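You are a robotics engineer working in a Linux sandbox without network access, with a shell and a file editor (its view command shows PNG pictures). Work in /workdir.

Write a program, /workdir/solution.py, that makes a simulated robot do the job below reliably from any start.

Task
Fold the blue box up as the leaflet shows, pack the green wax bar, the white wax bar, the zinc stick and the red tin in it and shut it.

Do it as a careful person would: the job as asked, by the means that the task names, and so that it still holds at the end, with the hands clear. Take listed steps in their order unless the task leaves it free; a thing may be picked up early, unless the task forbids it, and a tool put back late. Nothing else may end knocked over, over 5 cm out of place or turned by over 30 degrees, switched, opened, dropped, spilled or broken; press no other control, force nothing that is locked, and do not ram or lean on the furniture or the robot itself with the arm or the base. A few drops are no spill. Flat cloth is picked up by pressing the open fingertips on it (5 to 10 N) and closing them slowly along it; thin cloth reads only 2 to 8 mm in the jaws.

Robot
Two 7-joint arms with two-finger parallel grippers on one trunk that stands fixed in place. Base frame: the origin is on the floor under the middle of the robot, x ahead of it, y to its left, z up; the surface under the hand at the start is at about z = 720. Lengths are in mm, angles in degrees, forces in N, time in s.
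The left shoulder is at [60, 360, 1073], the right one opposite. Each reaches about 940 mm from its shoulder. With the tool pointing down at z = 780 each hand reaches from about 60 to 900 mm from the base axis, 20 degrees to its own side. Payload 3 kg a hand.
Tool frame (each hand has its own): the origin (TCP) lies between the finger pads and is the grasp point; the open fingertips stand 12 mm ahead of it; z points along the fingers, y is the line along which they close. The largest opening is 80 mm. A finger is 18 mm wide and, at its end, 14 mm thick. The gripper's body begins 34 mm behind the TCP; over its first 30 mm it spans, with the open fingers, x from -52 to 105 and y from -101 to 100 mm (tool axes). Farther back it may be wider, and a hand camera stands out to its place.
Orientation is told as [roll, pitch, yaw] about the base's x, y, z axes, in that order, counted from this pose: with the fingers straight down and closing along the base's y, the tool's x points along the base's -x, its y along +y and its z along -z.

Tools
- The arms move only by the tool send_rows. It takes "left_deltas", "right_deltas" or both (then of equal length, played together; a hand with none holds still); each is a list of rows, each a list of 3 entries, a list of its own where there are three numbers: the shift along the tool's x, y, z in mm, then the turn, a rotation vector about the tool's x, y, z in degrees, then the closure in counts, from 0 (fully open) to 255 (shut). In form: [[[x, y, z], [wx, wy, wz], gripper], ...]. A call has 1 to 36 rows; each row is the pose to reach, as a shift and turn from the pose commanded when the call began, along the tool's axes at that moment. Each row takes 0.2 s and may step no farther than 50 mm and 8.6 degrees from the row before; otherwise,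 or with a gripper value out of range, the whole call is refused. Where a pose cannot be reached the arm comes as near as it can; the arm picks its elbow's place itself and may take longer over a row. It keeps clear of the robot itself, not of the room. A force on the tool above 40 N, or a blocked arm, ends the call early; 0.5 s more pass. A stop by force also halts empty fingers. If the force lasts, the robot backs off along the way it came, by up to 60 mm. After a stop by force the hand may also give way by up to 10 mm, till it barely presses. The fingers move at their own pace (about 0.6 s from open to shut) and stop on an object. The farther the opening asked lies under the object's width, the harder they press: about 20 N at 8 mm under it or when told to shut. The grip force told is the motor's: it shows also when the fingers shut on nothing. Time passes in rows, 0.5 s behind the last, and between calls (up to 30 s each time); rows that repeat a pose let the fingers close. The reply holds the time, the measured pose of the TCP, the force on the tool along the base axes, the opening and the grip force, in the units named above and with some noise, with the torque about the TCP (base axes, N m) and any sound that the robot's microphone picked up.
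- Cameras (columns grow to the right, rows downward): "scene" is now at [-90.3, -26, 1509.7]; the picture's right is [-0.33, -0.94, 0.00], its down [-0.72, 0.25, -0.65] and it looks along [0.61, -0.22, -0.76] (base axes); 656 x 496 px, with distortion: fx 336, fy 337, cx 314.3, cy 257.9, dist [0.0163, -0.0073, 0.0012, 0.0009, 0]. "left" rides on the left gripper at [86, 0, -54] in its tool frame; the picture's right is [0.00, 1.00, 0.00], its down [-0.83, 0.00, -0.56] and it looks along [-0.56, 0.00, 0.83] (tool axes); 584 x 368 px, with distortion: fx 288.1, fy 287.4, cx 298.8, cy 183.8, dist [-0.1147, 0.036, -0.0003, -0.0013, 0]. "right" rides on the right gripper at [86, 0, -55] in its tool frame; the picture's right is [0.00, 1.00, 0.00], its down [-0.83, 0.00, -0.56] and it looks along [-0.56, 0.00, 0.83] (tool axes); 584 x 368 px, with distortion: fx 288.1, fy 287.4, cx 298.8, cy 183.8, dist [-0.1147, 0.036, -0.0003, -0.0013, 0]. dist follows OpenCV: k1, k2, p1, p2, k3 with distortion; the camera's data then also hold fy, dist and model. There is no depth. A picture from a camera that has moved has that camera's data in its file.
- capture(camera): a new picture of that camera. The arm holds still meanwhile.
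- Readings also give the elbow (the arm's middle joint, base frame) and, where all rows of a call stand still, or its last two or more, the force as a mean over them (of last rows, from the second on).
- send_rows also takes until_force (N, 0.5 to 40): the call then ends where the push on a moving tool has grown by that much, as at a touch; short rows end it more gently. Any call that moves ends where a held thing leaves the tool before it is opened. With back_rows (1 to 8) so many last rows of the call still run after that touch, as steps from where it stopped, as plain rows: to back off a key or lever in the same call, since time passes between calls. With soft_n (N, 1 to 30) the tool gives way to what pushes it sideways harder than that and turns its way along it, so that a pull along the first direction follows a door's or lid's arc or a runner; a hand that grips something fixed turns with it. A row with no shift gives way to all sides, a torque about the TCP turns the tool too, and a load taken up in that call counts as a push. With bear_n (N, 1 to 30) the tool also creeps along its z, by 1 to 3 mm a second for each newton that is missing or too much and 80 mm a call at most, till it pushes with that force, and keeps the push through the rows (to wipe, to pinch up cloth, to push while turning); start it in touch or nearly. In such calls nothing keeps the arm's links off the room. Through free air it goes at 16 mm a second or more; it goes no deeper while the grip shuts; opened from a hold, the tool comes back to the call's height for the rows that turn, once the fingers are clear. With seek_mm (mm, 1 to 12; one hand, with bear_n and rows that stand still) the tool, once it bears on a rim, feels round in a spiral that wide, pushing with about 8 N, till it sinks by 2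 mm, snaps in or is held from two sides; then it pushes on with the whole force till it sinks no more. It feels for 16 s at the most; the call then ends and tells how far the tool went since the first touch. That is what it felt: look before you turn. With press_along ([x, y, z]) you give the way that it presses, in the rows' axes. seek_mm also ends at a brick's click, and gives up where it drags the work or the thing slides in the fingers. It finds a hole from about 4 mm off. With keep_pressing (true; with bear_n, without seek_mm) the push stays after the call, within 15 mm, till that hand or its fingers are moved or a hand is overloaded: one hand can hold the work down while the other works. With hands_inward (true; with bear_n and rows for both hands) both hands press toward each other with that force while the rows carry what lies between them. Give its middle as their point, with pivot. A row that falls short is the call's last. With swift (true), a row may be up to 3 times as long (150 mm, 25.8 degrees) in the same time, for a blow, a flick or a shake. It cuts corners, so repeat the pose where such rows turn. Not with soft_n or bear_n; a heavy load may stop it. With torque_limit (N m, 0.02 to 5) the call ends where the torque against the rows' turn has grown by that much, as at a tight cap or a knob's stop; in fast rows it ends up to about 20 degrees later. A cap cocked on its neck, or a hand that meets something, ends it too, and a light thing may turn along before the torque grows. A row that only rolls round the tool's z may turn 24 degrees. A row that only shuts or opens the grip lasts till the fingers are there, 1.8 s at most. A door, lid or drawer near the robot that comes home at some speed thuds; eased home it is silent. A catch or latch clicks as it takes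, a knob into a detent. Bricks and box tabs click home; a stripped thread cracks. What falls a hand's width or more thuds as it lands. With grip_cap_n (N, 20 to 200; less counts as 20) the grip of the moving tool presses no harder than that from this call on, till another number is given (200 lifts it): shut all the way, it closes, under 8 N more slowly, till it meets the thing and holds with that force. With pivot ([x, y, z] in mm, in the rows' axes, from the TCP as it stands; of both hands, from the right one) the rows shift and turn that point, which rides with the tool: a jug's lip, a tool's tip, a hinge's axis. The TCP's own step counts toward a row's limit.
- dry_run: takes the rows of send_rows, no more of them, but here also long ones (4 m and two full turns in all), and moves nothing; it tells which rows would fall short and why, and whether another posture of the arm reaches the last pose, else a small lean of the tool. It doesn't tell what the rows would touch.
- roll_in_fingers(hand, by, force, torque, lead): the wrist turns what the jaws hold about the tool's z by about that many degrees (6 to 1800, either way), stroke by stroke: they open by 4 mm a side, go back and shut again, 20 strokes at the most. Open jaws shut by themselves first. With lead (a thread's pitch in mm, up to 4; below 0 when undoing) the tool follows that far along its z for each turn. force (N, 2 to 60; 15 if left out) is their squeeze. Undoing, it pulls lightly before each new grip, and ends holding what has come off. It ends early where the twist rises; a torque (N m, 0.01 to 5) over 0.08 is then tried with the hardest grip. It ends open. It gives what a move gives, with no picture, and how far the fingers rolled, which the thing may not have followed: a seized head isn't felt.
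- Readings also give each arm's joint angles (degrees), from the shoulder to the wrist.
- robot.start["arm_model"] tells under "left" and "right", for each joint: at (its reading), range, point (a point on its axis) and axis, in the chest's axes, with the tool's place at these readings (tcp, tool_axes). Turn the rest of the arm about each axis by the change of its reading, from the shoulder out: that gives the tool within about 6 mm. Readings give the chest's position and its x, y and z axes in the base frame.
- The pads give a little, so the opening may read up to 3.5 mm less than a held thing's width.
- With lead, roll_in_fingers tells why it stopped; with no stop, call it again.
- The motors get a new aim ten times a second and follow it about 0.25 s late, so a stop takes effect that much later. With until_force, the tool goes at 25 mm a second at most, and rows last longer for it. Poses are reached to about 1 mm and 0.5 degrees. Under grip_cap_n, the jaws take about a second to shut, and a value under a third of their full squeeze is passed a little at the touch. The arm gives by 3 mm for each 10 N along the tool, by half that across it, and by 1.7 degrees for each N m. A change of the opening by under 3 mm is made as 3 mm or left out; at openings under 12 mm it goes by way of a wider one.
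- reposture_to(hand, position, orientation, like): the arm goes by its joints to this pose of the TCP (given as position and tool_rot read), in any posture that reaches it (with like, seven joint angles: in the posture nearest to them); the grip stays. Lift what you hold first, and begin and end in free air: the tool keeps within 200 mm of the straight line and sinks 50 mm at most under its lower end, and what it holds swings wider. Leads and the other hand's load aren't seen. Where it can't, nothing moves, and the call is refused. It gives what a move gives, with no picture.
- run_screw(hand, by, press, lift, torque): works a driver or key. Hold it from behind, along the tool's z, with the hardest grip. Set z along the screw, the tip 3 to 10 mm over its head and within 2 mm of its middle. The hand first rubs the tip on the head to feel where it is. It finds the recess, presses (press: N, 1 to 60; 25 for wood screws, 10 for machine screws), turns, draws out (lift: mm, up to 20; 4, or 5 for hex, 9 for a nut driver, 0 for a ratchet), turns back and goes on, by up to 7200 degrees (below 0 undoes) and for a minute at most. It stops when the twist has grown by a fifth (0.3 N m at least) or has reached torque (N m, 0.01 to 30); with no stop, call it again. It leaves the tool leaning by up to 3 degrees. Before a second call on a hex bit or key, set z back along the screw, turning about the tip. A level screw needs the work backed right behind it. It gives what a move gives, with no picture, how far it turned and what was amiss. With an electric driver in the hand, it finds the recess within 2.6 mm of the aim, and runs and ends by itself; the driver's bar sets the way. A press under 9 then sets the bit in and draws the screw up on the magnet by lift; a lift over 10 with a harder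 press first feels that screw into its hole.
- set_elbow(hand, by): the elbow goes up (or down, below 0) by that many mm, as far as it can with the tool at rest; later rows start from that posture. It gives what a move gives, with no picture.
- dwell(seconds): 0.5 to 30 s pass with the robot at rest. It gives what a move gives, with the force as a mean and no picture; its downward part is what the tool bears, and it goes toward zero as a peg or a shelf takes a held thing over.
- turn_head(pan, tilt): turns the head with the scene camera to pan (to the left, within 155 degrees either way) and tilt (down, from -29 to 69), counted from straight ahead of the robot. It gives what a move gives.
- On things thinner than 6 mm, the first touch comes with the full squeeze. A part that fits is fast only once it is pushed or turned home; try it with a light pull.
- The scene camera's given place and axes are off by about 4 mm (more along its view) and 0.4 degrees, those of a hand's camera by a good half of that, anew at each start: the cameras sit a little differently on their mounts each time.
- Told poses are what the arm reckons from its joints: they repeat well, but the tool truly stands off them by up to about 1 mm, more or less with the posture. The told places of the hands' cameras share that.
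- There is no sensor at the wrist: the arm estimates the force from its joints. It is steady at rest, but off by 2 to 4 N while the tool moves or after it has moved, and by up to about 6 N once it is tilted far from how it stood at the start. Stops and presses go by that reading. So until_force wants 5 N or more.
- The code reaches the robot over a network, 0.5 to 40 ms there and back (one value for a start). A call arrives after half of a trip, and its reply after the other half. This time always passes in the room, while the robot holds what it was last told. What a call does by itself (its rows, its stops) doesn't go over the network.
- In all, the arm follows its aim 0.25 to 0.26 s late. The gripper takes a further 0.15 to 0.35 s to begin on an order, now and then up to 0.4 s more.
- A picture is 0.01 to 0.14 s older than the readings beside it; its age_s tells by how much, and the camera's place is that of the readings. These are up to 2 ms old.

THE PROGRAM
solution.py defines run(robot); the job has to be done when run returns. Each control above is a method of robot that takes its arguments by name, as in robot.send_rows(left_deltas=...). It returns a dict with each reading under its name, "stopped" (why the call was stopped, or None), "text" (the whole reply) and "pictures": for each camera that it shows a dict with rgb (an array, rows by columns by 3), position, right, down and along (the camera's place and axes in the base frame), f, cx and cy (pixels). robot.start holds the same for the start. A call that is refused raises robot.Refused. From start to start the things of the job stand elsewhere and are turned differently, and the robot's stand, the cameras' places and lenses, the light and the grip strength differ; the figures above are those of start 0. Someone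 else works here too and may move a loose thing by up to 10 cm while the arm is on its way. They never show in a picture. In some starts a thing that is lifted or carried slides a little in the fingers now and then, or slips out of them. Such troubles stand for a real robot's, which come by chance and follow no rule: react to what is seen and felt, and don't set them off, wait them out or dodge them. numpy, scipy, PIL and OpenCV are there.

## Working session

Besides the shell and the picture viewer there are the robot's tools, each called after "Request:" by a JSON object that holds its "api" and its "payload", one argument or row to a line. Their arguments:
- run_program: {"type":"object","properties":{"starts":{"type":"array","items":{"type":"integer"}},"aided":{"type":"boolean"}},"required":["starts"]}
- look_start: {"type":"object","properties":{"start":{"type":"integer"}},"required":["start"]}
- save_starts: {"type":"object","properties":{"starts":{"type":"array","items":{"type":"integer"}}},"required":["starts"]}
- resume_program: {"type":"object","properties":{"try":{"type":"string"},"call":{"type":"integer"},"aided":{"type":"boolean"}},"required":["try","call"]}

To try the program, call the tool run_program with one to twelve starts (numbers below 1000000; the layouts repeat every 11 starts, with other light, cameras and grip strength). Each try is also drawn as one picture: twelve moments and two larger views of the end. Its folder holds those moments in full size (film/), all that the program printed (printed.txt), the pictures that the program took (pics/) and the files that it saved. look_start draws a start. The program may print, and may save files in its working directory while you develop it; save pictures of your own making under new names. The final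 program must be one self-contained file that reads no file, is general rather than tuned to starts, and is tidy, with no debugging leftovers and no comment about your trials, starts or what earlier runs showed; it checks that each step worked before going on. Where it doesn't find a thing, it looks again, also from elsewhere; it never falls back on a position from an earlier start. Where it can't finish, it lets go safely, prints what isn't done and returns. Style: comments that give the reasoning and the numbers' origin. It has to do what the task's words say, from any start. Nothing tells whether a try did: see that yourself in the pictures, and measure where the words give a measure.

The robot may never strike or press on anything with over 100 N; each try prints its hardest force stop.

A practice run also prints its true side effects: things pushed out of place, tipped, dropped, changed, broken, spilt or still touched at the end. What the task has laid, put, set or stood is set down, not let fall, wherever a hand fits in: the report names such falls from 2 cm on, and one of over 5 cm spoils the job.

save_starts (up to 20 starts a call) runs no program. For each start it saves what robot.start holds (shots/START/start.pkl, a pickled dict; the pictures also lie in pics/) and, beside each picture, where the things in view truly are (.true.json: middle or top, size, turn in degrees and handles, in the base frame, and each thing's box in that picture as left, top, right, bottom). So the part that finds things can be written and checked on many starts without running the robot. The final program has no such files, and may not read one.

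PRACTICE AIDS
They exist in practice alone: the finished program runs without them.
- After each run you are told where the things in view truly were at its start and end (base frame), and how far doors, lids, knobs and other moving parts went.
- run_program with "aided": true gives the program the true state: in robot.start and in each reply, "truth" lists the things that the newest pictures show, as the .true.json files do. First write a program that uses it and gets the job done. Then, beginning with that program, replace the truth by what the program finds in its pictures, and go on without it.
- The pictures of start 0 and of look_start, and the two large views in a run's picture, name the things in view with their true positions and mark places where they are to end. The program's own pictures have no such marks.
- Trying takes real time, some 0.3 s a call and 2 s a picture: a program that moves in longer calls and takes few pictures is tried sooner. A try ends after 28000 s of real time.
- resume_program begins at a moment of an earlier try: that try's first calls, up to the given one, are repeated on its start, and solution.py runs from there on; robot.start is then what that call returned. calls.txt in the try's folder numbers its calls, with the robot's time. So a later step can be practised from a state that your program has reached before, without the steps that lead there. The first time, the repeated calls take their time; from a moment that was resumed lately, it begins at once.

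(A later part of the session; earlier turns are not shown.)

Request:
{"api": "run_program", "payload": {
  "starts": [297,298,299,300,301,302,303,304,305,306,307],
  "aided": false
}}

```text
start 297: the program ran to its end; ended at 1466 s after 763 calls; force stops 0; side effects: none; picture: runs/143_start297/film.png
truly, at the start (base frame, mm): blue box middle [682.0, -387.0, 721.0], turned 61.0 degrees; green wax bar middle [535.0, -81.0, 732.0], turned 129.0 degrees; blue box inside top [680.0, -387.0, 723.0], turned 61.0 degrees; white wax bar middle [445.0, -22.0, 732.0], turned 76.0 degrees; zinc stick middle [495.0, -570.0, 733.0], turned -40.0 degrees; red tin middle [574.0, -564.0, 731.0], turned 84.0 degrees; blue box left lid wing middle [480.0, -393.0, 721.0], turned to 0.0 degrees (shut 90.0, open 0.0); blue box left back ear middle [551.0, -443.0, 721.0], turned to 0.0 degrees (shut 90.0, open 0.0); blue box left side middle [628.0, -485.0, 721.0], turned to 0.0 degrees (shut 90.0, open 0.0); blue box right lid wing middle [577.0, -215.0, 721.0], turned to 0.0 degrees (shut 90.0, open 0.0); blue box lid middle [530.0, -305.0, 721.0], turned to 0.0 degrees (shut 90.0, open 0.0); blue box lid flap middle [461.0, -267.0, 721.0], turned to 0.0 degrees (shut 90.0, open 0.0); blue box back wall middle [604.0, -345.0, 721.0], turned to -0.0 degrees (shut 90.0, open 0.0); blue box left front ear middle [708.0, -528.0, 721.0], turned to 0.0 degrees (shut 90.0, open 0.0); blue box right back ear middle [657.0, -248.0, 721.0], turned to 0.0 degrees (shut 90.0, open 0.0)
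truly, at the end (base frame, mm): blue box middle [541.0, -215.0, 721.0], turned -174.0 degrees; green wax bar middle [594.0, -199.0, 735.0], turned 96.0 degrees; blue box inside top [542.0, -217.0, 723.0], turned -174.0 degrees; white wax bar middle [489.0, -210.0, 735.0], turned 96.0 degrees; blue box lid middle [542.0, -222.0, 759.0], turned to 94.1 degrees (shut 90.0, open 0.0); blue box left back ear middle [617.0, -274.0, 741.0], turned to 89.3 degrees (shut 90.0, open 0.0); blue box back wall middle [549.0, -285.0, 741.0], turned to 86.8 degrees (shut 90.0, open 0.0); blue box left lid wing middle [628.0, -211.0, 745.0], turned to 93.1 degrees (shut 90.0, open 0.0); blue box left side middle [632.0, -206.0, 741.0], turned to 90.5 degrees (shut 90.0, open 0.0); blue box wall top middle [534.0, -149.0, 761.0], turned to 88.4 degrees (shut 90.0, open 0.0); blue box right back ear middle [479.0, -288.0, 741.0], turned to 89.3 degrees (shut 90.0, open 0.0); blue box lid flap middle [535.0, -158.0, 743.0], turned to 85.2 degrees (shut 90.0, open 0.0); blue box inner wall middle [535.0, -153.0, 742.0], turned to 90.6 degrees (shut 90.0, open 0.0); blue box left front ear middle [601.0, -143.0, 741.0], turned to 89.5 degrees (shut 90.0, open 0.0); blue box right lid wing middle [456.0, -229.0, 745.0], turned to 93.3 degrees (shut 90.0, open 0.0); blue box front wall middle [534.0, -146.0, 741.0], turned to 89.2 degrees (shut 90.0, open 0.0)
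truly, parts that move: blue box left lid wing turns from 90 (shut) to 0 (open) degrees: 0 at the start, -0.3 to 157.9 on the way, 93.1 at the end; blue box left back ear turns from 90 (shut) to 0 (open) degrees: 0 at the start, -66.8 to 158.2 on the way, 89.3 at the end; blue box left side turns from 90 (shut) to 0 (open) degrees: 0 at the start, 0 to 159.1 on the way, 90.5 at the end; blue box right lid wing turns from 90 (shut) to 0 (open) degrees: 0 at the start, 0 to 157.5 on the way, 93.3 at the end; blue box lid turns from 90 (shut) to 0 (open) degrees: 0 at the start, 0 to 94.1 on the way, 94.1 at the end; blue box lid flap turns from 90 (shut) to 0 (open) degrees: 0 at the start, 0 to 101.8 on the way, 85.2 at the end; blue box back wall turns from 90 (shut) to 0 (open) degrees: -0 at the start, -0.5 to 91.2 on the way, 86.8 at the end; blue box left front ear turns from 90 (shut) to 0 (open) degrees: 0 at the start, -66.4 to 155.1 on the way, 89.5 at the end
The box is folded, packed and shut.

start 298: the program ran to its end; ended at 1440 s after 738 calls; force stops 0; side effects: none; picture: runs/143_start298/film.png
truly, at the start (base frame, mm): blue box middle [540.0, -422.0, 721.0], turned -114.0 degrees; green wax bar middle [469.0, -183.0, 732.0], turned 96.0 degrees; blue box inside top [541.0, -422.0, 723.0], turned -114.0 degrees; white wax bar middle [499.0, -59.0, 732.0], turned -29.0 degrees; zinc stick middle [477.0, -639.0, 733.0], turned 130.0 degrees; red tin middle [586.0, -694.0, 731.0], turned -2.0 degrees; blue box inner wall middle [417.0, -367.0, 721.0], turned to 0.0 degrees (shut 90.0, open 0.0); blue box wall top middle [438.0, -376.0, 721.0], turned to -0.0 degrees (shut 90.0, open 0.0); leaflet middle [766.0,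 -4.0, 853.0], turned -91.0 degrees; blue box right front ear middle [412.0, -486.0, 721.0], turned to 0.0 degrees (shut 90.0, open 0.0); blue box front wall middle [458.0, -386.0, 721.0], turned to -0.0 degrees (shut 90.0, open 0.0); blue box right side middle [494.0, -523.0, 721.0], turned to 0.0 degrees (shut 90.0, open 0.0); blue box left front ear middle [503.0, -284.0, 721.0], turned to 0.0 degrees (shut 90.0, open 0.0); blue box left side middle [585.0, -320.0, 721.0], turned to 0.0 degrees (shut 90.0, open 0.0); blue box right back ear middle [575.0, -559.0, 721.0], turned to 0.0 degrees (shut 90.0, open 0.0); blue box back wall middle [621.0, -458.0, 721.0], turned to -0.0 degrees (shut 90.0, open 0.0)
truly, at the end (base frame, mm): blue box middle [529.0, -234.0, 721.0], turned -165.0 degrees; green wax bar middle [577.0, -212.0, 735.0], turned 105.0 degrees; blue box inside top [529.0, -236.0, 723.0], turned -165.0 degrees; white wax bar middle [476.0, -237.0, 735.0], turned -75.0 degrees; blue box lid middle [530.0, -241.0, 760.0], turned to 93.7 degrees (shut 90.0, open 0.0); blue box left back ear middle [612.0, -280.0, 741.0], turned to 89.3 degrees (shut 90.0, open 0.0); blue box back wall middle [546.0, -302.0, 741.0], turned to 86.8 degrees (shut 90.0, open 0.0); blue box left lid wing middle [614.0, -216.0, 745.0], turned to 89.3 degrees (shut 90.0, open 0.0); blue box left side middle [617.0, -211.0, 741.0], turned to 89.9 degrees (shut 90.0, open 0.0); blue box wall top middle [512.0, -170.0, 761.0], turned to 88.9 degrees (shut 90.0, open 0.0); blue box lid flap middle [514.0, -178.0, 744.0], turned to 85.5 degrees (shut 90.0, open 0.0); blue box inner wall middle [513.0, -174.0, 742.0], turned to 90.1 degrees (shut 90.0, open 0.0); blue box left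 front ear middle [577.0, -153.0, 741.0], turned to 89.5 degrees (shut 90.0, open 0.0); blue box right lid wing middle [445.0, -261.0, 745.0], turned to 89.1 degrees (shut 90.0, open 0.0); blue box front wall middle [511.0, -167.0, 741.0], turned to 89.2 degrees (shut 90.0, open 0.0); blue box right side middle [440.0, -257.0, 741.0], turned to 89.1 degrees (shut 90.0, open 0.0)
truly, parts that move: blue box inner wall turns from 90 (shut) to 0 (open) degrees: 0 at the start, -0.1 to 107.4 on the way, 90.1 at the end; blue box wall top turns from 90 (shut) to 0 (open) degrees: -0 at the start, -0 to 98.5 on the way, 88.9 at the end; blue box right front ear turns from 90 (shut) to 0 (open) degrees: 0 at the start, -25.4 to 150.9 on the way, 89.5 at the end; blue box front wall turns from 90 (shut) to 0 (open) degrees: -0 at the start, -0.1 to 91.4 on the way, 89.2 at the end; blue box right side turns from 90 (shut) to 0 (open) degrees: 0 at the start, 0 to 146.9 on the way, 89.1 at the end; blue box left front ear turns from 90 (shut) to 0 (open) degrees: 0 at the start, -53.8 to 154.1 on the way, 89.5 at the end; blue box left side turns from 90 (shut) to 0 (open) degrees: 0 at the start, 0 to 155.2 on the way, 89.9 at the end; blue box right back ear turns from 90 (shut) to 0 (open) degrees: 0 at the start, -25.9 to 155.7 on the way, 89.2 at the end
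The box is folded, packed and shut.

start 299: the program ran to its end; ended at 1466 s after 759 calls; force stops 0; side effects: none; picture: runs/143_start299/film.png
truly, at the start (base frame, mm): blue box middle [616.0, -222.0, 721.0], turned -62.0 degrees; green wax bar middle [422.0, -23.0, 732.0], turned 138.0 degrees; blue box inside top [617.0, -222.0, 723.0], turned -62.0 degrees; white wax bar middle [563.0, -27.0, 732.0], turned 36.0 degrees; zinc stick middle [600.0, -482.0, 733.0], turned -62.0 degrees; red tin middle [665.0, -444.0, 731.0], turned 94.0 degrees; blue box left back ear middle [641.0, -83.0, 721.0], turned to 0.0 degrees (shut 90.0, open 0.0); blue box left side middle [564.0, -124.0, 721.0], turned to 0.0 degrees (shut 90.0, open 0.0); blue box left lid wing middle [722.0, -51.0, 721.0], turned to 0.0 degrees (shut 90.0, open 0.0); blue box right front ear middle [588.0, -363.0, 721.0], turned to 0.0 degrees (shut 90.0, open 0.0); blue box left front ear middle [484.0, -167.0, 721.0], turned to 0.0 degrees (shut 90.0, open 0.0); blue box inner wall middle [497.0, -285.0, 721.0], turned to 0.0 degrees (shut 90.0, open 0.0); blue box wall top middle [517.0, -275.0, 721.0], turned to -0.0 degrees (shut 90.0, open 0.0); blue box back wall middle [694.0, -181.0, 721.0], turned to -0.0 degrees (shut 90.0, open 0.0); blue box front wall middle [537.0, -264.0, 721.0], turned to -0.0 degrees (shut 90.0, open 0.0); blue box lid middle [768.0, -142.0, 721.0], turned to 0.0 degrees (shut 90.0, open 0.0)
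truly, at the end (base frame, mm): blue box middle [541.0, -208.0, 721.0], turned -166.0 degrees; blue box inside top [542.0, -210.0, 723.0], turned -166.0 degrees; white wax bar middle [489.0, -212.0, 735.0], turned 105.0 degrees; blue box lid middle [543.0, -215.0, 760.0], turned to 93.8 degrees (shut 90.0, open 0.0); blue box left back ear middle [625.0, -255.0, 741.0], turned to 89.2 degrees (shut 90.0, open 0.0); blue box back wall middle [559.0, -276.0, 741.0], turned to 86.8 degrees (shut 90.0, open 0.0); blue box left lid wing middle [626.0, -191.0, 745.0], turned to 93.1 degrees (shut 90.0, open 0.0); blue box left side middle [630.0, -185.0, 741.0], turned to 89.3 degrees (shut 90.0, open 0.0); blue box wall top middle [525.0, -144.0, 761.0], turned to 89.2 degrees (shut 90.0, open 0.0); blue box right back ear middle [491.0, -289.0, 741.0], turned to 89.3 degrees (shut 90.0, open 0.0); blue box lid flap middle [527.0, -152.0, 744.0], turned to 85.5 degrees (shut 90.0, open 0.0); blue box inner wall middle [526.0, -148.0, 741.0], turned to 89.8 degrees (shut 90.0, open 0.0); blue box left front ear middle [590.0, -127.0, 741.0], turned to 89.5 degrees (shut 90.0, open 0.0); blue box right lid wing middle [459.0, -234.0, 745.0], turned to 92.2 degrees (shut 90.0, open 0.0); blue box front wall middle [524.0, -141.0, 741.0], turned to 89.2 degrees (shut 90.0, open 0.0); blue box right side middle [453.0, -231.0, 741.0], turned to 89.8 degrees (shut 90.0, open 0.0)
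truly, parts that move: blue box left back ear turns from 90 (shut) to 0 (open) degrees: 0 at the start, -44.1 to 156.9 on the way, 89.2 at the end; blue box left side turns from 90 (shut) to 0 (open) degrees: 0 at the start, 0 to 152.3 on the way, 89.3 at the end; blue box left lid wing turns from 90 (shut) to 0 (open) degrees: 0 at the start, 0 to 157.3 on the way, 93.1 at the end; blue box right front ear turns from 90 (shut) to 0 (open) degrees: 0 at the start, -42.4 to 152.3 on the way, 89.5 at the end; blue box left front ear turns from 90 (shut) to 0 (open) degrees: 0 at the start, -43.5 to 149.6 on the way, 89.5 at the end; blue box inner wall turns from 90 (shut) to 0 (open) degrees: 0 at the start, -0.4 to 104.8 on the way, 89.8 at the end; blue box wall top turns from 90 (shut) to 0 (open) degrees: -0 at the start, -0 to 98.5 on the way, 89.2 at the end; blue box back wall turns from 90 (shut) to 0 (open) degrees: -0 at the start, -0.6 to 91.2 on the way, 86.8 at the end
The box is folded, packed and shut.

start 300: the program ran to its end; ended at 1476 s after 771 calls; force stops 1, the hardest at 40 N; side effects: none; picture: runs/143_start300/film.png
truly, at the start (base frame, mm): blue box middle [572.0, -365.0, 721.0], turned -85.0 degrees; green wax bar middle [458.0, -117.0, 732.0], turned 63.0 degrees; blue box inside top [574.0, -365.0, 723.0], turned -85.0 degrees; white wax bar middle [601.0, -67.0, 732.0], turned 10.0 degrees; zinc stick middle [697.0, -638.0, 733.0], turned 127.0 degrees; red tin middle [679.0, -547.0, 731.0], turned -15.0 degrees; blue box right front ear middle [492.0, -483.0, 721.0], turned to 0.0 degrees (shut 90.0, open 0.0); blue box inner wall middle [439.0, -376.0, 721.0], turned to 0.0 degrees (shut 90.0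, open 0.0); blue box wall top middle [461.0, -374.0, 721.0], turned to -0.0 degrees (shut 90.0, open 0.0); blue box front wall middle [484.0, -372.0, 721.0], turned to -0.0 degrees (shut 90.0, open 0.0); blue box left front ear middle [473.0, -262.0, 721.0], turned to 0.0 degrees (shut 90.0, open 0.0); blue box right side middle [582.0, -476.0, 721.0], turned to 0.0 degrees (shut 90.0, open 0.0); blue box left side middle [563.0, -254.0, 721.0], turned to 0.0 degrees (shut 90.0, open 0.0); blue box left back ear middle [651.0, -247.0, 721.0], turned to 0.0 degrees (shut 90.0, open 0.0); leaflet middle [765.0, 62.0, 853.0], turned -80.0 degrees; blue box right back ear middle [669.0, -468.0, 721.0], turned to 0.0 degrees (shut 90.0, open 0.0)
truly, at the end (base frame, mm): blue box middle [539.0, -217.0, 721.0], turned -167.0 degrees; green wax bar middle [590.0, -194.0, 735.0], turned 103.0 degrees; blue box inside top [540.0, -218.0, 723.0], turned -167.0 degrees; white wax bar middle [487.0, -216.0, 735.0], turned -77.0 degrees; red tin middle [538.0, -204.0, 734.0], turned 21.0 degrees; blue box lid middle [541.0, -224.0, 760.0], turned to 93.6 degrees (shut 90.0, open 0.0); blue box left back ear middle [622.0, -265.0, 741.0], turned to 89.2 degrees (shut 90.0, open 0.0); blue box back wall middle [555.0, -285.0, 741.0], turned to 86.8 degrees (shut 90.0, open 0.0); blue box left lid wing middle [624.0, -202.0, 746.0], turned to 94.3 degrees (shut 90.0, open 0.0); blue box left side middle [629.0, -196.0, 741.0], turned to 89.1 degrees (shut 90.0, open 0.0); blue box wall top middle [524.0, -152.0, 761.0], turned to 88.0 degrees (shut 90.0, open 0.0); blue box right back ear middle [486.0, -297.0, 741.0], turned to 89.2 degrees (shut 90.0, open 0.0); blue box lid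 flap middle [526.0, -160.0, 744.0], turned to 85.7 degrees (shut 90.0, open 0.0); blue box inner wall middle [525.0, -156.0, 742.0], turned to 91.0 degrees (shut 90.0, open 0.0); blue box left front ear middle [590.0, -137.0, 741.0], turned to 89.5 degrees (shut 90.0, open 0.0); blue box right lid wing middle [456.0, -241.0, 746.0], turned to 93.8 degrees (shut 90.0, open 0.0)
truly, parts that move: blue box right front ear turns from 90 (shut) to 0 (open) degrees: 0 at the start, -24.9 to 147.9 on the way, 89.5 at the end; blue box inner wall turns from 90 (shut) to 0 (open) degrees: 0 at the start, -0.1 to 106.6 on the way, 91 at the end; blue box wall top turns from 90 (shut) to 0 (open) degrees: -0 at the start, -0 to 98.5 on the way, 88 at the end; blue box front wall turns from 90 (shut) to 0 (open) degrees: -0 at the start, -0.1 to 91.7 on the way, 89.2 at the end; blue box left front ear turns from 90 (shut) to 0 (open) degrees: 0 at the start, -32.3 to 150.1 on the way, 89.5 at the end; blue box right side turns from 90 (shut) to 0 (open) degrees: 0 at the start, 0 to 146.7 on the way, 89 at the end; blue box left side turns from 90 (shut) to 0 (open) degrees: 0 at the start, 0 to 149.4 on the way, 89.1 at the end; blue box left back ear turns from 90 (shut) to 0 (open) degrees: 0 at the start, -32.9 to 158.5 on the way, 89.2 at the end
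Getting the front wall rolled over and locked: stopped in row 8 (left hand): the force on the tool passed its limit at 40 N (the readings are from after the stop); the commanded pose is now the measured one
The box is folded, packed and shut.

start 301: the program ran to its end; ended at 1523 s after 786 calls; force stops 0; side effects: none; picture: runs/143_start301/film.png
truly, at the start (base frame, mm): blue box middle [501.0, -463.0, 721.0], turned -111.0 degrees; green wax bar middle [592.0, -187.0, 732.0], turned 119.0 degrees; blue box inside top [503.0, -464.0, 723.0], turned -111.0 degrees; white wax bar middle [540.0, -80.0, 732.0], turned 147.0 degrees; zinc stick middle [641.0, -709.0, 733.0], turned -55.0 degrees; red tin middle [435.0, -691.0, 731.0], turned 151.0 degrees; blue box right front ear middle [378.0, -535.0, 721.0], turned to 0.0 degrees (shut 90.0, open 0.0); blue box right side middle [461.0, -567.0, 721.0], turned to 0.0 degrees (shut 90.0, open 0.0); blue box front wall middle [418.0, -432.0, 721.0], turned to -0.0 degrees (shut 90.0, open 0.0); blue box wall top middle [397.0, -424.0, 721.0], turned to -0.0 degrees (shut 90.0, open 0.0); blue box inner wall middle [376.0, -416.0, 721.0], turned to 0.0 degrees (shut 90.0, open 0.0); blue box right back ear middle [544.0, -598.0, 721.0], turned to 0.0 degrees (shut 90.0, open 0.0); blue box back wall middle [584.0, -495.0, 721.0], turned to -0.0 degrees (shut 90.0, open 0.0); blue box left front ear middle [456.0, -328.0, 721.0], turned to 0.0 degrees (shut 90.0, open 0.0); blue box left side middle [541.0, -359.0, 721.0], turned to 0.0 degrees (shut 90.0, open 0.0); blue box right lid wing middle [628.0, -620.0, 721.0], turned to 0.0 degrees (shut 90.0, open 0.0)
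truly, at the end (base frame, mm): blue box middle [536.0, -190.0, 721.0], turned -165.0 degrees; green wax bar middle [585.0, -167.0, 735.0], turned 105.0 degrees; blue box inside top [537.0, -192.0, 723.0], turned -165.0 degrees; white wax bar middle [484.0, -195.0, 735.0], turned 105.0 degrees; blue box lid middle [538.0, -197.0, 760.0], turned to 93.6 degrees (shut 90.0, open 0.0); blue box left back ear middle [620.0, -237.0, 741.0], turned to 89.3 degrees (shut 90.0, open 0.0); blue box back wall middle [554.0, -258.0, 741.0], turned to 86.8 degrees (shut 90.0, open 0.0); blue box left lid wing middle [621.0, -173.0, 746.0], turned to 93.8 degrees (shut 90.0, open 0.0); blue box left side middle [625.0, -167.0, 741.0], turned to 90.1 degrees (shut 90.0, open 0.0); blue box wall top middle [520.0, -126.0, 761.0], turned to 88.4 degrees (shut 90.0, open 0.0); blue box lid flap middle [522.0, -134.0, 744.0], turned to 85.6 degrees (shut 90.0, open 0.0); blue box inner wall middle [521.0, -130.0, 742.0], turned to 90.5 degrees (shut 90.0, open 0.0); blue box left front ear middle [585.0, -109.0, 741.0], turned to 89.5 degrees (shut 90.0, open 0.0); blue box right lid wing middle [455.0, -216.0, 746.0], turned to 95.4 degrees (shut 90.0, open 0.0); blue box front wall middle [519.0, -123.0, 741.0], turned to 89.2 degrees (shut 90.0, open 0.0); blue box right side middle [448.0, -213.0, 741.0], turned to 89.0 degrees (shut 90.0, open 0.0)
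truly, parts that move: blue box right front ear turns from 90 (shut) to 0 (open) degrees: 0 at the start, -27.8 to 153.8 on the way, 89.5 at the end; blue box right side turns from 90 (shut) to 0 (open) degrees: 0 at the start, 0 to 147.9 on the way, 89 at the end; blue box front wall turns from 90 (shut) to 0 (open) degrees: -0 at the start, -0.1 to 91.6 on the way, 89.2 at the end; blue box wall top turns from 90 (shut) to 0 (open) degrees: -0 at the start, -0 to 98.6 on the way, 88.4 at the end; blue box inner wall turns from 90 (shut) to 0 (open) degrees: 0 at the start, -0.3 to 103.9 on the way, 90.5 at the end; blue box right back ear turns from 90 (shut) to 0 (open) degrees: 0 at the start, -27.8 to 155.5 on the way, 89.2 at the end; blue box back wall turns from 90 (shut) to 0 (open) degrees: -0 at the start, -0.6 to 91 on the way, 86.8 at the end; blue box left front ear turns from 90 (shut) to 0 (open) degrees: 0 at the start, -50 to 150.3 on the way, 89.5 at the end
Sliding the box: stopped in row 9 (right hand): the force on the tool changed by as much as was asked; the commanded pose now lies on the row's line, as far along as the tool got
Sliding the box: stopped in row 36 (right hand): the force on the tool changed by as much as was asked; the commanded pose now lies on the row's line, as far along as the tool got
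The box is folded, packed and shut.

start 302: the program ran to its end; ended at 1345 s after 693 calls; force stops 0; side effects: none; picture: runs/143_start302/film.png
truly, at the start (base frame, mm): blue box middle [623.0, -259.0, 721.0], turned -90.0 degrees; green wax bar middle [567.0, 66.0, 732.0], turned 90.0 degrees; blue box inside top [624.0, -259.0, 723.0], turned -90.0 degrees; white wax bar middle [502.0, -65.0, 732.0], turned 173.0 degrees; zinc stick middle [599.0, -562.0, 733.0], turned -116.0 degrees; red tin middle [683.0, -492.0, 731.0], turned -135.0 degrees; blue box right front ear middle [533.0, -370.0, 721.0], turned to 0.0 degrees (shut 90.0, open 0.0); leaflet middle [710.0, 154.0, 853.0], turned -79.0 degrees; blue box left side middle [623.0, -148.0, 721.0], turned to 0.0 degrees (shut 90.0, open 0.0); blue box left back ear middle [711.0, -148.0, 721.0], turned to 0.0 degrees (shut 90.0, open 0.0); blue box right side middle [623.0, -370.0, 721.0], turned to 0.0 degrees (shut 90.0, open 0.0); blue box inner wall middle [489.0, -259.0, 721.0], turned to 0.0 degrees (shut 90.0, open 0.0); blue box wall top middle [511.0, -259.0, 721.0], turned to -0.0 degrees (shut 90.0, open 0.0); blue box left front ear middle [533.0, -148.0, 721.0], turned to 0.0 degrees (shut 90.0, open 0.0); blue box front wall middle [534.0, -259.0, 721.0], turned to -0.0 degrees (shut 90.0, open 0.0); blue box left lid wing middle [797.0, -158.0, 721.0], turned to 0.0 degrees (shut 90.0, open 0.0)
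truly, at the end (base frame, mm): blue box middle [553.0, -220.0, 721.0], turned -168.0 degrees; green wax bar middle [603.0, -200.0, 735.0], turned 102.0 degrees; blue box inside top [554.0, -222.0, 723.0], turned -168.0 degrees; white wax bar middle [501.0, -221.0, 735.0], turned 102.0 degrees; blue box lid middle [555.0, -227.0, 760.0], turned to 93.6 degrees (shut 90.0, open 0.0); blue box left back ear middle [635.0, -271.0, 741.0], turned to 89.3 degrees (shut 90.0, open 0.0); blue box back wall middle [568.0, -289.0, 741.0], turned to 86.8 degrees (shut 90.0, open 0.0); blue box left lid wing middle [638.0, -207.0, 746.0], turned to 96.1 degrees (shut 90.0, open 0.0); blue box left side middle [643.0, -202.0, 741.0], turned to 89.7 degrees (shut 90.0, open 0.0); blue box wall top middle [540.0, -156.0, 761.0], turned to 87.9 degrees (shut 90.0, open 0.0); blue box right back ear middle [499.0, -299.0, 741.0], turned to 89.3 degrees (shut 90.0, open 0.0); blue box lid flap middle [542.0, -164.0, 744.0], turned to 85.7 degrees (shut 90.0, open 0.0); blue box inner wall middle [541.0, -159.0, 742.0], turned to 91.1 degrees (shut 90.0, open 0.0); blue box right lid wing middle [471.0, -243.0, 746.0], turned to 95.4 degrees (shut 90.0, open 0.0); blue box left front ear middle [606.0, -142.0, 741.0], turned to 89.5 degrees (shut 90.0, open 0.0); blue box front wall middle [539.0, -152.0, 741.0], turned to 89.2 degrees (shut 90.0, open 0.0)
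truly, parts that move: blue box right front ear turns from 90 (shut) to 0 (open) degrees: 0 at the start, -21.8 to 151.2 on the way, 89.5 at the end; blue box left side turns from 90 (shut) to 0 (open) degrees: 0 at the start, 0 to 148.4 on the way, 89.7 at the end; blue box left back ear turns from 90 (shut) to 0 (open) degrees: 0 at the start, -29.3 to 157.5 on the way, 89.3 at the end; blue box right side turns from 90 (shut) to 0 (open) degrees: 0 at the start, 0 to 145.6 on the way, 89 at the end; blue box inner wall turns from 90 (shut) to 0 (open) degrees: 0 at the start, -0.1 to 105.1 on the way, 91.1 at the end; blue box wall top turns from 90 (shut) to 0 (open) degrees: -0 at the start, -0 to 98.6 on the way, 87.9 at the end; blue box left front ear turns from 90 (shut) to 0 (open) degrees: 0 at the start, -28.6 to 147.1 on the way, 89.5 at the end; blue box front wall turns from 90 (shut) to 0 (open) degrees: -0 at the start, -0.1 to 91.5 on the way, 89.2 at the end
The box is folded, packed and shut.

start 303: the program ran to its end; ended at 1381 s after 739 calls; force stops 0; side effects: none; picture: runs/143_start303/film.png
truly, at the start (base frame, mm): blue box middle [588.0, -295.0, 721.0], turned -81.0 degrees; green wax bar middle [639.0, -18.0, 732.0], turned -118.0 degrees; blue box inside top [589.0, -295.0, 723.0], turned -81.0 degrees; white wax bar middle [547.0, -70.0, 732.0], turned -98.0 degrees; zinc stick middle [562.0, -560.0, 733.0], turned -168.0 degrees; red tin middle [760.0, -494.0, 731.0], turned -66.0 degrees; blue box left front ear middle [482.0, -200.0, 721.0], turned to 0.0 degrees (shut 90.0, open 0.0); blue box left side middle [570.0, -185.0, 721.0], turned to 0.0 degrees (shut 90.0, open 0.0); blue box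 left back ear middle [657.0, -172.0, 721.0], turned to 0.0 degrees (shut 90.0, open 0.0); blue box front wall middle [500.0, -309.0, 721.0], turned to -0.0 degrees (shut 90.0, open 0.0); blue box right front ear middle [516.0, -419.0, 721.0], turned to 0.0 degrees (shut 90.0, open 0.0); blue box wall top middle [478.0, -312.0, 721.0], turned to -0.0 degrees (shut 90.0, open 0.0); blue box inner wall middle [455.0, -316.0, 721.0], turned to -0.0 degrees (shut 90.0, open 0.0); blue box left lid wing middle [744.0, -167.0, 721.0], turned to 0.0 degrees (shut 90.0, open 0.0); blue box back wall middle [675.0, -281.0, 721.0], turned to -0.0 degrees (shut 90.0, open 0.0); blue box right side middle [605.0, -405.0, 721.0], turned to 0.0 degrees (shut 90.0, open 0.0)
truly, at the end (base frame, mm): blue box middle [562.0, -189.0, 721.0], turned -170.0 degrees; green wax bar middle [612.0, -169.0, 735.0], turned -80.0 degrees; blue box inside top [562.0, -190.0, 723.0], turned -170.0 degrees; white wax bar middle [510.0, -187.0, 735.0], turned -80.0 degrees; red tin middle [561.0, -178.0, 734.0], turned -33.0 degrees; blue box lid middle [563.0, -196.0, 760.0], turned to 93.2 degrees (shut 90.0, open 0.0); blue box left back ear middle [641.0, -242.0, 741.0], turned to 89.2 degrees (shut 90.0, open 0.0); blue box back wall middle [574.0, -258.0, 741.0], turned to 86.8 degrees (shut 90.0, open 0.0); blue box left lid wing middle [647.0, -179.0, 746.0], turned to 95.5 degrees (shut 90.0, open 0.0); blue box left side middle [652.0, -173.0, 741.0], turned to 89.4 degrees (shut 90.0, open 0.0); blue box wall top middle [551.0, -124.0, 761.0], turned to 88.9 degrees (shut 90.0, open 0.0); blue box lid flap middle [552.0, -132.0, 745.0], turned to 86.0 degrees (shut 90.0, open 0.0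); blue box right back ear middle [504.0, -265.0, 741.0], turned to 89.2 degrees (shut 90.0, open 0.0); blue box inner wall middle [551.0, -127.0, 742.0], turned to 90.0 degrees (shut 90.0, open 0.0); blue box left front ear middle [617.0, -112.0, 741.0], turned to 89.5 degrees (shut 90.0, open 0.0); blue box right lid wing middle [478.0, -208.0, 746.0], turned to 95.7 degrees (shut 90.0, open 0.0)
truly, parts that move: blue box left front ear turns from 90 (shut) to 0 (open) degrees: 0 at the start, -28.2 to 148.9 on the way, 89.5 at the end; blue box left side turns from 90 (shut) to 0 (open) degrees: 0 at the start, 0 to 148.3 on the way, 89.4 at the end; blue box left back ear turns from 90 (shut) to 0 (open) degrees: 0 at the start, -28.8 to 157.5 on the way, 89.2 at the end; blue box front wall turns from 90 (shut) to 0 (open) degrees: -0 at the start, -0.1 to 91.6 on the way, 89.2 at the end; blue box right front ear turns from 90 (shut) to 0 (open) degrees: 0 at the start, -21.1 to 152.1 on the way, 89.5 at the end; blue box wall top turns from 90 (shut) to 0 (open) degrees: -0 at the start, -0 to 98.5 on the way, 88.9 at the end; blue box inner wall turns from 90 (shut) to 0 (open) degrees: -0 at the start, -0 to 102.5 on the way, 90 at the end; blue box left lid wing turns from 90 (shut) to 0 (open) degrees: 0 at the start, 0 to 160.9 on the way, 95.5 at the end
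Getting the white wax bar out of the way: stopped in row 3 (right hand): the held thing left the tool; the commanded pose is now the measured one
Getting the white wax bar out of the way: the jaws did not get the white wax bar
The box is folded, packed and shut.

start 304: the program ran to its end; ended at 1448 s after 740 calls; force stops 0; side effects: none; picture: runs/143_start304/film.png
truly, at the start (base frame, mm): blue box middle [628.0, -283.0, 721.0], turned -91.0 degrees; green wax bar middle [508.0, -56.0, 732.0], turned -62.0 degrees; blue box inside top [629.0, -283.0, 723.0], turned -91.0 degrees; white wax bar middle [599.0, 6.0, 732.0], turned 4.0 degrees; zinc stick middle [561.0, -484.0, 733.0], turned 80.0 degrees; red tin middle [762.0, -463.0, 731.0], turned 30.0 degrees; blue box left front ear middle [540.0, -171.0, 721.0], turned to 0.0 degrees (shut 90.0, open 0.0); blue box left side middle [630.0, -172.0, 721.0], turned to 0.0 degrees (shut 90.0, open 0.0); blue box right front ear middle [536.0, -393.0, 721.0], turned to 0.0 degrees (shut 90.0, open 0.0); blue box left back ear middle [718.0, -174.0, 721.0], turned to 0.0 degrees (shut 90.0, open 0.0); blue box right side middle [626.0, -394.0, 721.0], turned to 0.0 degrees (shut 90.0, open 0.0); blue box inner wall middle [494.0, -281.0, 721.0], turned to 0.0 degrees (shut 90.0, open 0.0); blue box front wall middle [539.0, -282.0, 721.0], turned to -0.0 degrees (shut 90.0, open 0.0); blue box wall top middle [516.0, -281.0, 721.0], turned to -0.0 degrees (shut 90.0, open 0.0); blue box left lid wing middle [804.0, -185.0, 721.0], turned to 0.0 degrees (shut 90.0, open 0.0); blue box back wall middle [716.0, -285.0, 721.0], turned to -0.0 degrees (shut 90.0, open 0.0)
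truly, at the end (base frame, mm): blue box middle [561.0, -172.0, 721.0], turned -170.0 degrees; green wax bar middle [612.0, -150.0, 735.0], turned -80.0 degrees; blue box inside top [562.0, -174.0, 723.0], turned -170.0 degrees; white wax bar middle [509.0, -170.0, 735.0], turned -80.0 degrees; red tin middle [563.0, -161.0, 734.0], turned 59.0 degrees; blue box lid middle [563.0, -179.0, 760.0], turned to 93.5 degrees (shut 90.0, open 0.0); blue box left back ear middle [641.0, -225.0, 741.0], turned to 89.2 degrees (shut 90.0, open 0.0); blue box back wall middle [574.0, -241.0, 741.0], turned to 86.8 degrees (shut 90.0, open 0.0); blue box left lid wing middle [647.0, -162.0, 746.0], turned to 93.0 degrees (shut 90.0, open 0.0); blue box left side middle [652.0, -156.0, 741.0], turned to 89.0 degrees (shut 90.0, open 0.0); blue box wall top middle [550.0, -107.0, 761.0], turned to 88.9 degrees (shut 90.0, open 0.0); blue box right back ear middle [504.0, -249.0, 741.0], turned to 89.2 degrees (shut 90.0, open 0.0); blue box lid flap middle [552.0, -115.0, 745.0], turned to 85.7 degrees (shut 90.0, open 0.0); blue box inner wall middle [551.0, -111.0, 742.0], turned to 90.1 degrees (shut 90.0, open 0.0); blue box left front ear middle [617.0, -95.0, 741.0], turned to 89.5 degrees (shut 90.0, open 0.0); blue box right lid wing middle [477.0, -192.0, 746.0], turned to 92.1 degrees (shut 90.0, open 0.0)
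truly, parts that move: blue box left front ear turns from 90 (shut) to 0 (open) degrees: 0 at the start, -34.2 to 152.7 on the way, 89.5 at the end; blue box left side turns from 90 (shut) to 0 (open) degrees: 0 at the start, 0 to 149.8 on the way, 89 at the end; blue box right front ear turns from 90 (shut) to 0 (open) degrees: 0 at the start, -27.8 to 150.9 on the way, 89.5 at the end; blue box left back ear turns from 90 (shut) to 0 (open) degrees: 0 at the start, -34.9 to 157.7 on the way, 89.2 at the end; blue box right side turns from 90 (shut) to 0 (open) degrees: 0 at the start, 0 to 148 on the way, 89 at the end; blue box inner wall turns from 90 (shut) to 0 (open) degrees: 0 at the start, -0.6 to 106.9 on the way, 90.1 at the end; blue box front wall turns from 90 (shut) to 0 (open) degrees: -0 at the start, -0.1 to 91 on the way, 89.2 at the end; blue box wall top turns from 90 (shut) to 0 (open) degrees: -0 at the start, -0 to 98.5 on the way, 88.9 at the end
Getting the green wax bar out of the way: stopped in row 5 (right hand): the held thing left the tool; the commanded pose is now the measured one
The box is folded, packed and shut.

start 305: the program ran to its end; ended at 1649 s after 859 calls; force stops 0; side effects: none; picture: runs/143_start305/film.png
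truly, at the start (base frame, mm): blue box middle [637.0, -303.0, 721.0], turned -91.0 degrees; green wax bar middle [463.0, -51.0, 732.0], turned 23.0 degrees; blue box inside top [639.0, -303.0, 723.0], turned -91.0 degrees; white wax bar middle [595.0, -18.0, 732.0], turned -58.0 degrees; zinc stick middle [639.0, -587.0, 733.0], turned 74.0 degrees; red tin middle [644.0, -488.0, 731.0], turned 134.0 degrees; blue box right front ear middle [545.0, -412.0, 721.0], turned to 0.0 degrees (shut 90.0, open 0.0); leaflet middle [820.0, 121.0, 853.0], turned -78.0 degrees; blue box left front ear middle [550.0, -191.0, 721.0], turned to 0.0 degrees (shut 90.0, open 0.0); blue box left side middle [640.0, -192.0, 721.0], turned to 0.0 degrees (shut 90.0, open 0.0); blue box left back ear middle [728.0, -194.0, 721.0], turned to 0.0 degrees (shut 90.0, open 0.0); blue box inner wall middle [503.0, -301.0, 721.0], turned to 0.0 degrees (shut 90.0, open 0.0); blue box right side middle [635.0, -414.0, 721.0], turned to 0.0 degrees (shut 90.0, open 0.0); blue box wall top middle [526.0, -301.0, 721.0], turned to -0.0 degrees (shut 90.0, open 0.0); blue box front wall middle [548.0, -301.0, 721.0], turned to -0.0 degrees (shut 90.0, open 0.0); blue box left lid wing middle [814.0, -206.0, 721.0], turned to 0.0 degrees (shut 90.0, open 0.0)
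truly, at the end (base frame, mm): blue box middle [546.0, -213.0, 721.0], turned -171.0 degrees; green wax bar middle [596.0, -196.0, 735.0], turned -81.0 degrees; blue box inside top [546.0, -215.0, 723.0], turned -171.0 degrees; white wax bar middle [492.0, -210.0, 735.0], turned -81.0 degrees; blue box lid middle [547.0, -220.0, 760.0], turned to 93.2 degrees (shut 90.0, open 0.0); blue box back wall middle [557.0, -282.0, 741.0], turned to 86.7 degrees (shut 90.0, open 0.0); blue box left back ear middle [624.0, -267.0, 740.0], turned to 89.4 degrees (shut 90.0, open 0.0); blue box left lid wing middle [632.0, -204.0, 746.0], turned to 93.2 degrees (shut 90.0, open 0.0); blue box left side middle [635.0, -199.0, 741.0], turned to 91.7 degrees (shut 90.0, open 0.0); blue box wall top middle [535.0, -148.0, 761.0], turned to 87.8 degrees (shut 90.0, open 0.0); blue box right back ear middle [487.0, -289.0, 741.0], turned to 89.2 degrees (shut 90.0, open 0.0); blue box lid flap middle [537.0, -156.0, 745.0], turned to 85.9 degrees (shut 90.0, open 0.0); blue box inner wall middle [536.0, -151.0, 742.0], turned to 91.2 degrees (shut 90.0, open 0.0); blue box right lid wing middle [462.0, -231.0, 746.0], turned to 95.0 degrees (shut 90.0, open 0.0); blue box left front ear middle [601.0, -137.0, 740.0], turned to 89.5 degrees (shut 90.0, open 0.0); blue box front wall middle [535.0, -144.0, 741.0], turned to 89.2 degrees (shut 90.0, open 0.0)
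truly, parts that move: blue box right front ear turns from 90 (shut) to 0 (open) degrees: 0 at the start, -20.5 to 151.3 on the way, 89.5 at the end; blue box left front ear turns from 90 (shut) to 0 (open) degrees: 0 at the start, -60.3 to 151.1 on the way, 89.5 at the end; blue box left side turns from 90 (shut) to 0 (open) degrees: 0 at the start, 0 to 157.2 on the way, 91.7 at the end; blue box left back ear turns from 90 (shut) to 0 (open) degrees: 0 at the start, -60.8 to 159.3 on the way, 89.4 at the end; blue box inner wall turns from 90 (shut) to 0 (open) degrees: 0 at the start, -0.6 to 109.7 on the way, 91.2 at the end; blue box right side turns from 90 (shut) to 0 (open) degrees: 0 at the start, 0 to 145.1 on the way, 88.9 at the end; blue box wall top turns from 90 (shut) to 0 (open) degrees: -0 at the start, -0 to 98.8 on the way, 87.8 at the end; blue box front wall turns from 90 (shut) to 0 (open) degrees: -0 at the start, -0.1 to 91 on the way, 89.2 at the end
Getting the red tin packed: the jaws did not get the red tin
The box is folded, packed and shut.

start 306: the program ran to its end; ended at 1652 s after 879 calls; force stops 1, the hardest at 40 N; side effects: none; picture: runs/143_start306/film.png
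truly, at the start (base frame, mm): blue box middle [463.0, -449.0, 721.0], turned -60.0 degrees; green wax bar middle [517.0, -91.0, 732.0], turned -121.0 degrees; blue box inside top [465.0, -448.0, 723.0], turned -60.0 degrees; white wax bar middle [526.0, -208.0, 732.0], turned -75.0 degrees; zinc stick middle [601.0, -627.0, 733.0], turned 60.0 degrees; red tin middle [497.0, -765.0, 731.0], turned -70.0 degrees; leaflet middle [784.0, -52.0, 853.0], turned -98.0 degrees; blue box left front ear middle [330.0, -398.0, 721.0], turned to -0.0 degrees (shut 90.0, open 0.0); blue box left side middle [407.0, -353.0, 721.0], turned to 0.0 degrees (shut 90.0, open 0.0); blue box front wall middle [386.0, -493.0, 721.0], turned to -0.0 degrees (shut 90.0, open 0.0); blue box wall top middle [366.0, -505.0, 721.0], turned to -0.0 degrees (shut 90.0, open 0.0); blue box left back ear middle [484.0, -309.0, 721.0], turned to 0.0 degrees (shut 90.0, open 0.0); blue box inner wall middle [347.0, -516.0, 721.0], turned to -0.0 degrees (shut 90.0, open 0.0); blue box back wall middle [540.0, -404.0, 721.0], turned to -0.0 degrees (shut 90.0, open 0.0); blue box right front ear middle [441.0, -590.0, 721.0], turned to 0.0 degrees (shut 90.0, open 0.0); blue box right side middle [519.0, -545.0, 721.0], turned to 0.0 degrees (shut 90.0, open 0.0)
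truly, at the end (base frame, mm): green wax bar middle [553.0, -229.0, 735.0], turned -77.0 degrees; blue box inside top [506.0, -253.0, 723.0], turned -167.0 degrees; white wax bar middle [452.0, -255.0, 735.0], turned -76.0 degrees; blue box lid middle [507.0, -258.0, 760.0], turned to 93.5 degrees (shut 90.0, open 0.0); blue box back wall middle [521.0, -320.0, 741.0], turned to 86.8 degrees (shut 90.0, open 0.0); blue box left lid wing middle [590.0, -236.0, 746.0], turned to 94.3 degrees (shut 90.0, open 0.0); blue box left side middle [594.0, -230.0, 741.0], turned to 90.1 degrees (shut 90.0, open 0.0); blue box wall top middle [490.0, -187.0, 761.0], turned to 87.3 degrees (shut 90.0, open 0.0); blue box lid flap middle [492.0, -195.0, 745.0], turned to 85.7 degrees (shut 90.0, open 0.0); blue box inner wall middle [491.0, -191.0, 742.0], turned to 91.7 degrees (shut 90.0, open 0.0); blue box right lid wing middle [423.0, -276.0, 746.0], turned to 94.4 degrees (shut 90.0, open 0.0); blue box front wall middle [489.0, -184.0, 741.0], turned to 89.2 degrees (shut 90.0, open 0.0); blue box right side middle [416.0, -272.0, 741.0], turned to 89.0 degrees (shut 90.0, open 0.0); leaflet middle [784.0, -52.0, 853.0], turned -98.0 degrees
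truly, parts that move: blue box left front ear turns from 90 (shut) to 0 (open) degrees: -0 at the start, -53.6 to 149 on the way, 89.5 at the end; blue box left side turns from 90 (shut) to 0 (open) degrees: 0 at the start, 0 to 155.1 on the way, 90.1 at the end; blue box front wall turns from 90 (shut) to 0 (open) degrees: -0 at the start, -0.1 to 91.7 on the way, 89.2 at the end; blue box wall top turns from 90 (shut) to 0 (open) degrees: -0 at the start, -0 to 98.8 on the way, 87.3 at the end; blue box left back ear turns from 90 (shut) to 0 (open) degrees: 0 at the start, -54.1 to 157.6 on the way, 89.3 at the end; blue box inner wall turns from 90 (shut) to 0 (open) degrees: -0 at the start, -0.1 to 108.9 on the way, 91.7 at the end; blue box back wall turns from 90 (shut) to 0 (open) degrees: -0 at the start, -0.4 to 90.8 on the way, 86.8 at the end; blue box right front ear turns from 90 (shut) to 0 (open) degrees: 0 at the start, -22.8 to 152.9 on the way, 89.5 at the end
Getting the white wax bar out of the way: stopped in row 5 (right hand): the held thing left the tool; the commanded pose is now the measured one
Sliding the box: stopped in row 36 (right hand): the force on the tool changed by as much as was asked; the commanded pose now lies on the row's line, as far along as the tool got
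Getting the front wall rolled over and locked: stopped in row 5 (left hand): the force on the tool passed its limit at 40 N (the readings are from after the stop); the commanded pose is now the measured one
The box is folded, packed and shut.

start 307: the program ran to its end; ended at 1370 s after 723 calls; force stops 1, the hardest at 40 N; side effects: none; picture: runs/143_start307/film.png
truly, at the start (base frame, mm): blue box middle [713.0, -192.0, 721.0], turned 91.0 degrees; green wax bar middle [488.0, 2.0, 732.0], turned 103.0 degrees; blue box inside top [711.0, -192.0, 723.0], turned 91.0 degrees; white wax bar middle [650.0, 38.0, 732.0], turned 30.0 degrees; zinc stick middle [650.0, -587.0, 733.0], turned 127.0 degrees; red tin middle [799.0, -470.0, 731.0], turned 125.0 degrees; blue box left lid wing middle [539.0, -295.0, 721.0], turned to 0.0 degrees (shut 90.0, open 0.0); blue box right back ear middle [624.0, -82.0, 721.0], turned to 0.0 degrees (shut 90.0, open 0.0); blue box right side middle [712.0, -81.0, 721.0], turned to 0.0 degrees (shut 90.0, open 0.0); blue box left back ear middle [626.0, -304.0, 721.0], turned to 0.0 degrees (shut 90.0, open 0.0); blue box right front ear middle [802.0, -81.0, 721.0], turned to 0.0 degrees (shut 90.0, open 0.0); blue box right lid wing middle [537.0, -92.0, 721.0], turned to 0.0 degrees (shut 90.0, open 0.0); leaflet middle [963.0, 31.0, 853.0], turned -78.0 degrees; blue box lid flap middle [461.0, -195.0, 721.0], turned to 0.0 degrees (shut 90.0, open 0.0); blue box back wall middle [624.0, -193.0, 721.0], turned to -0.0 degrees (shut 90.0, open 0.0); blue box lid middle [541.0, -194.0, 721.0], turned to 0.0 degrees (shut 90.0, open 0.0)
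truly, at the end (base frame, mm): blue box middle [561.0, -170.0, 721.0], turned -171.0 degrees; blue box inside top [562.0, -172.0, 723.0], turned -171.0 degrees; white wax bar middle [509.0, -168.0, 735.0], turned 99.0 degrees; blue box lid middle [562.0, -177.0, 760.0], turned to 94.0 degrees (shut 90.0, open 0.0); blue box left back ear middle [640.0, -225.0, 741.0], turned to 89.2 degrees (shut 90.0, open 0.0); blue box back wall middle [572.0, -239.0, 741.0], turned to 86.8 degrees (shut 90.0, open 0.0); blue box left lid wing middle [647.0, -162.0, 745.0], turned to 94.5 degrees (shut 90.0, open 0.0); blue box left side middle [652.0, -156.0, 741.0], turned to 89.4 degrees (shut 90.0, open 0.0); blue box wall top middle [551.0, -105.0, 761.0], turned to 86.2 degrees (shut 90.0, open 0.0); blue box right back ear middle [503.0, -246.0, 741.0], turned to 89.2 degrees (shut 90.0, open 0.0); blue box lid flap middle [553.0, -113.0, 743.0], turned to 85.3 degrees (shut 90.0, open 0.0); blue box inner wall middle [552.0, -108.0, 742.0], turned to 92.8 degrees (shut 90.0, open 0.0); blue box left front ear middle [618.0, -94.0, 741.0], turned to 89.5 degrees (shut 90.0, open 0.0); blue box right lid wing middle [477.0, -188.0, 745.0], turned to 94.0 degrees (shut 90.0, open 0.0); blue box front wall middle [551.0, -101.0, 741.0], turned to 89.2 degrees (shut 90.0, open 0.0); blue box right side middle [471.0, -184.0, 741.0], turned to 89.1 degrees (shut 90.0, open 0.0)
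truly, parts that move: blue box left lid wing turns from 90 (shut) to 0 (open) degrees: 0 at the start, 0 to 159.7 on the way, 94.5 at the end; blue box right back ear turns from 90 (shut) to 0 (open) degrees: 0 at the start, -21.7 to 158.6 on the way, 89.2 at the end; blue box right side turns from 90 (shut) to 0 (open) degrees: 0 at the start, 0 to 145.4 on the way, 89.1 at the end; blue box left back ear turns from 90 (shut) to 0 (open) degrees: 0 at the start, -44.2 to 157.7 on the way, 89.2 at the end; blue box right front ear turns from 90 (shut) to 0 (open) degrees: 0 at the start, -21.3 to 147.3 on the way, 89.5 at the end; blue box right lid wing turns from 90 (shut) to 0 (open) degrees: 0 at the start, 0 to 159.3 on the way, 94 at the end; blue box lid flap turns from 90 (shut) to 0 (open) degrees: 0 at the start, 0 to 101.4 on the way, 85.3 at the end; blue box back wall turns from 90 (shut) to 0 (open) degrees: -0 at the start, -0.4 to 90.8 on the way, 86.8 at the end
Getting the left lid wing folded in: stopped in row 7 (left hand): the force on the tool passed its limit at 40 N (the readings are from after the stop); the commanded pose is now the measured one
The box is folded, packed and shut.
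```

```bash
cd /workdir && cmp solution.py dev/final_143.py && echo same && cat dev/ends.py && python3 dev/ends.py 143
```

```text
same
import sys; sys.path.insert(0,'dev'); from sheet import *
from PIL import Image
a=[];b=[]
for r in sorted(glob.glob('runs/%s_*'%sys.argv[1])):
    fs=sorted(glob.glob(r+'/pics/*_right.png'),key=lambda f:int(f.split('/')[-1].split('_')[0]))
    ims=[np.array(Image.open(f).convert('RGB')) for f in fs[-8:]]
    def yel(i):
        i=i.astype(int); return ((i[...,1]-i[...,0]>25)&(i[...,1]-i[...,2]>25)).sum()
    op=ims[-2]
    for L,i in((a,op),(b,ims[-1])):
        i=i[20:340,110:490].copy(); cv2.putText(i,r.split('start')[1],(5,20),0,.7,(255,0,0),2); L.append(i)
sheet(a,4,'/tmp/a.png'); sheet(b,4,'/tmp/b.png')
```

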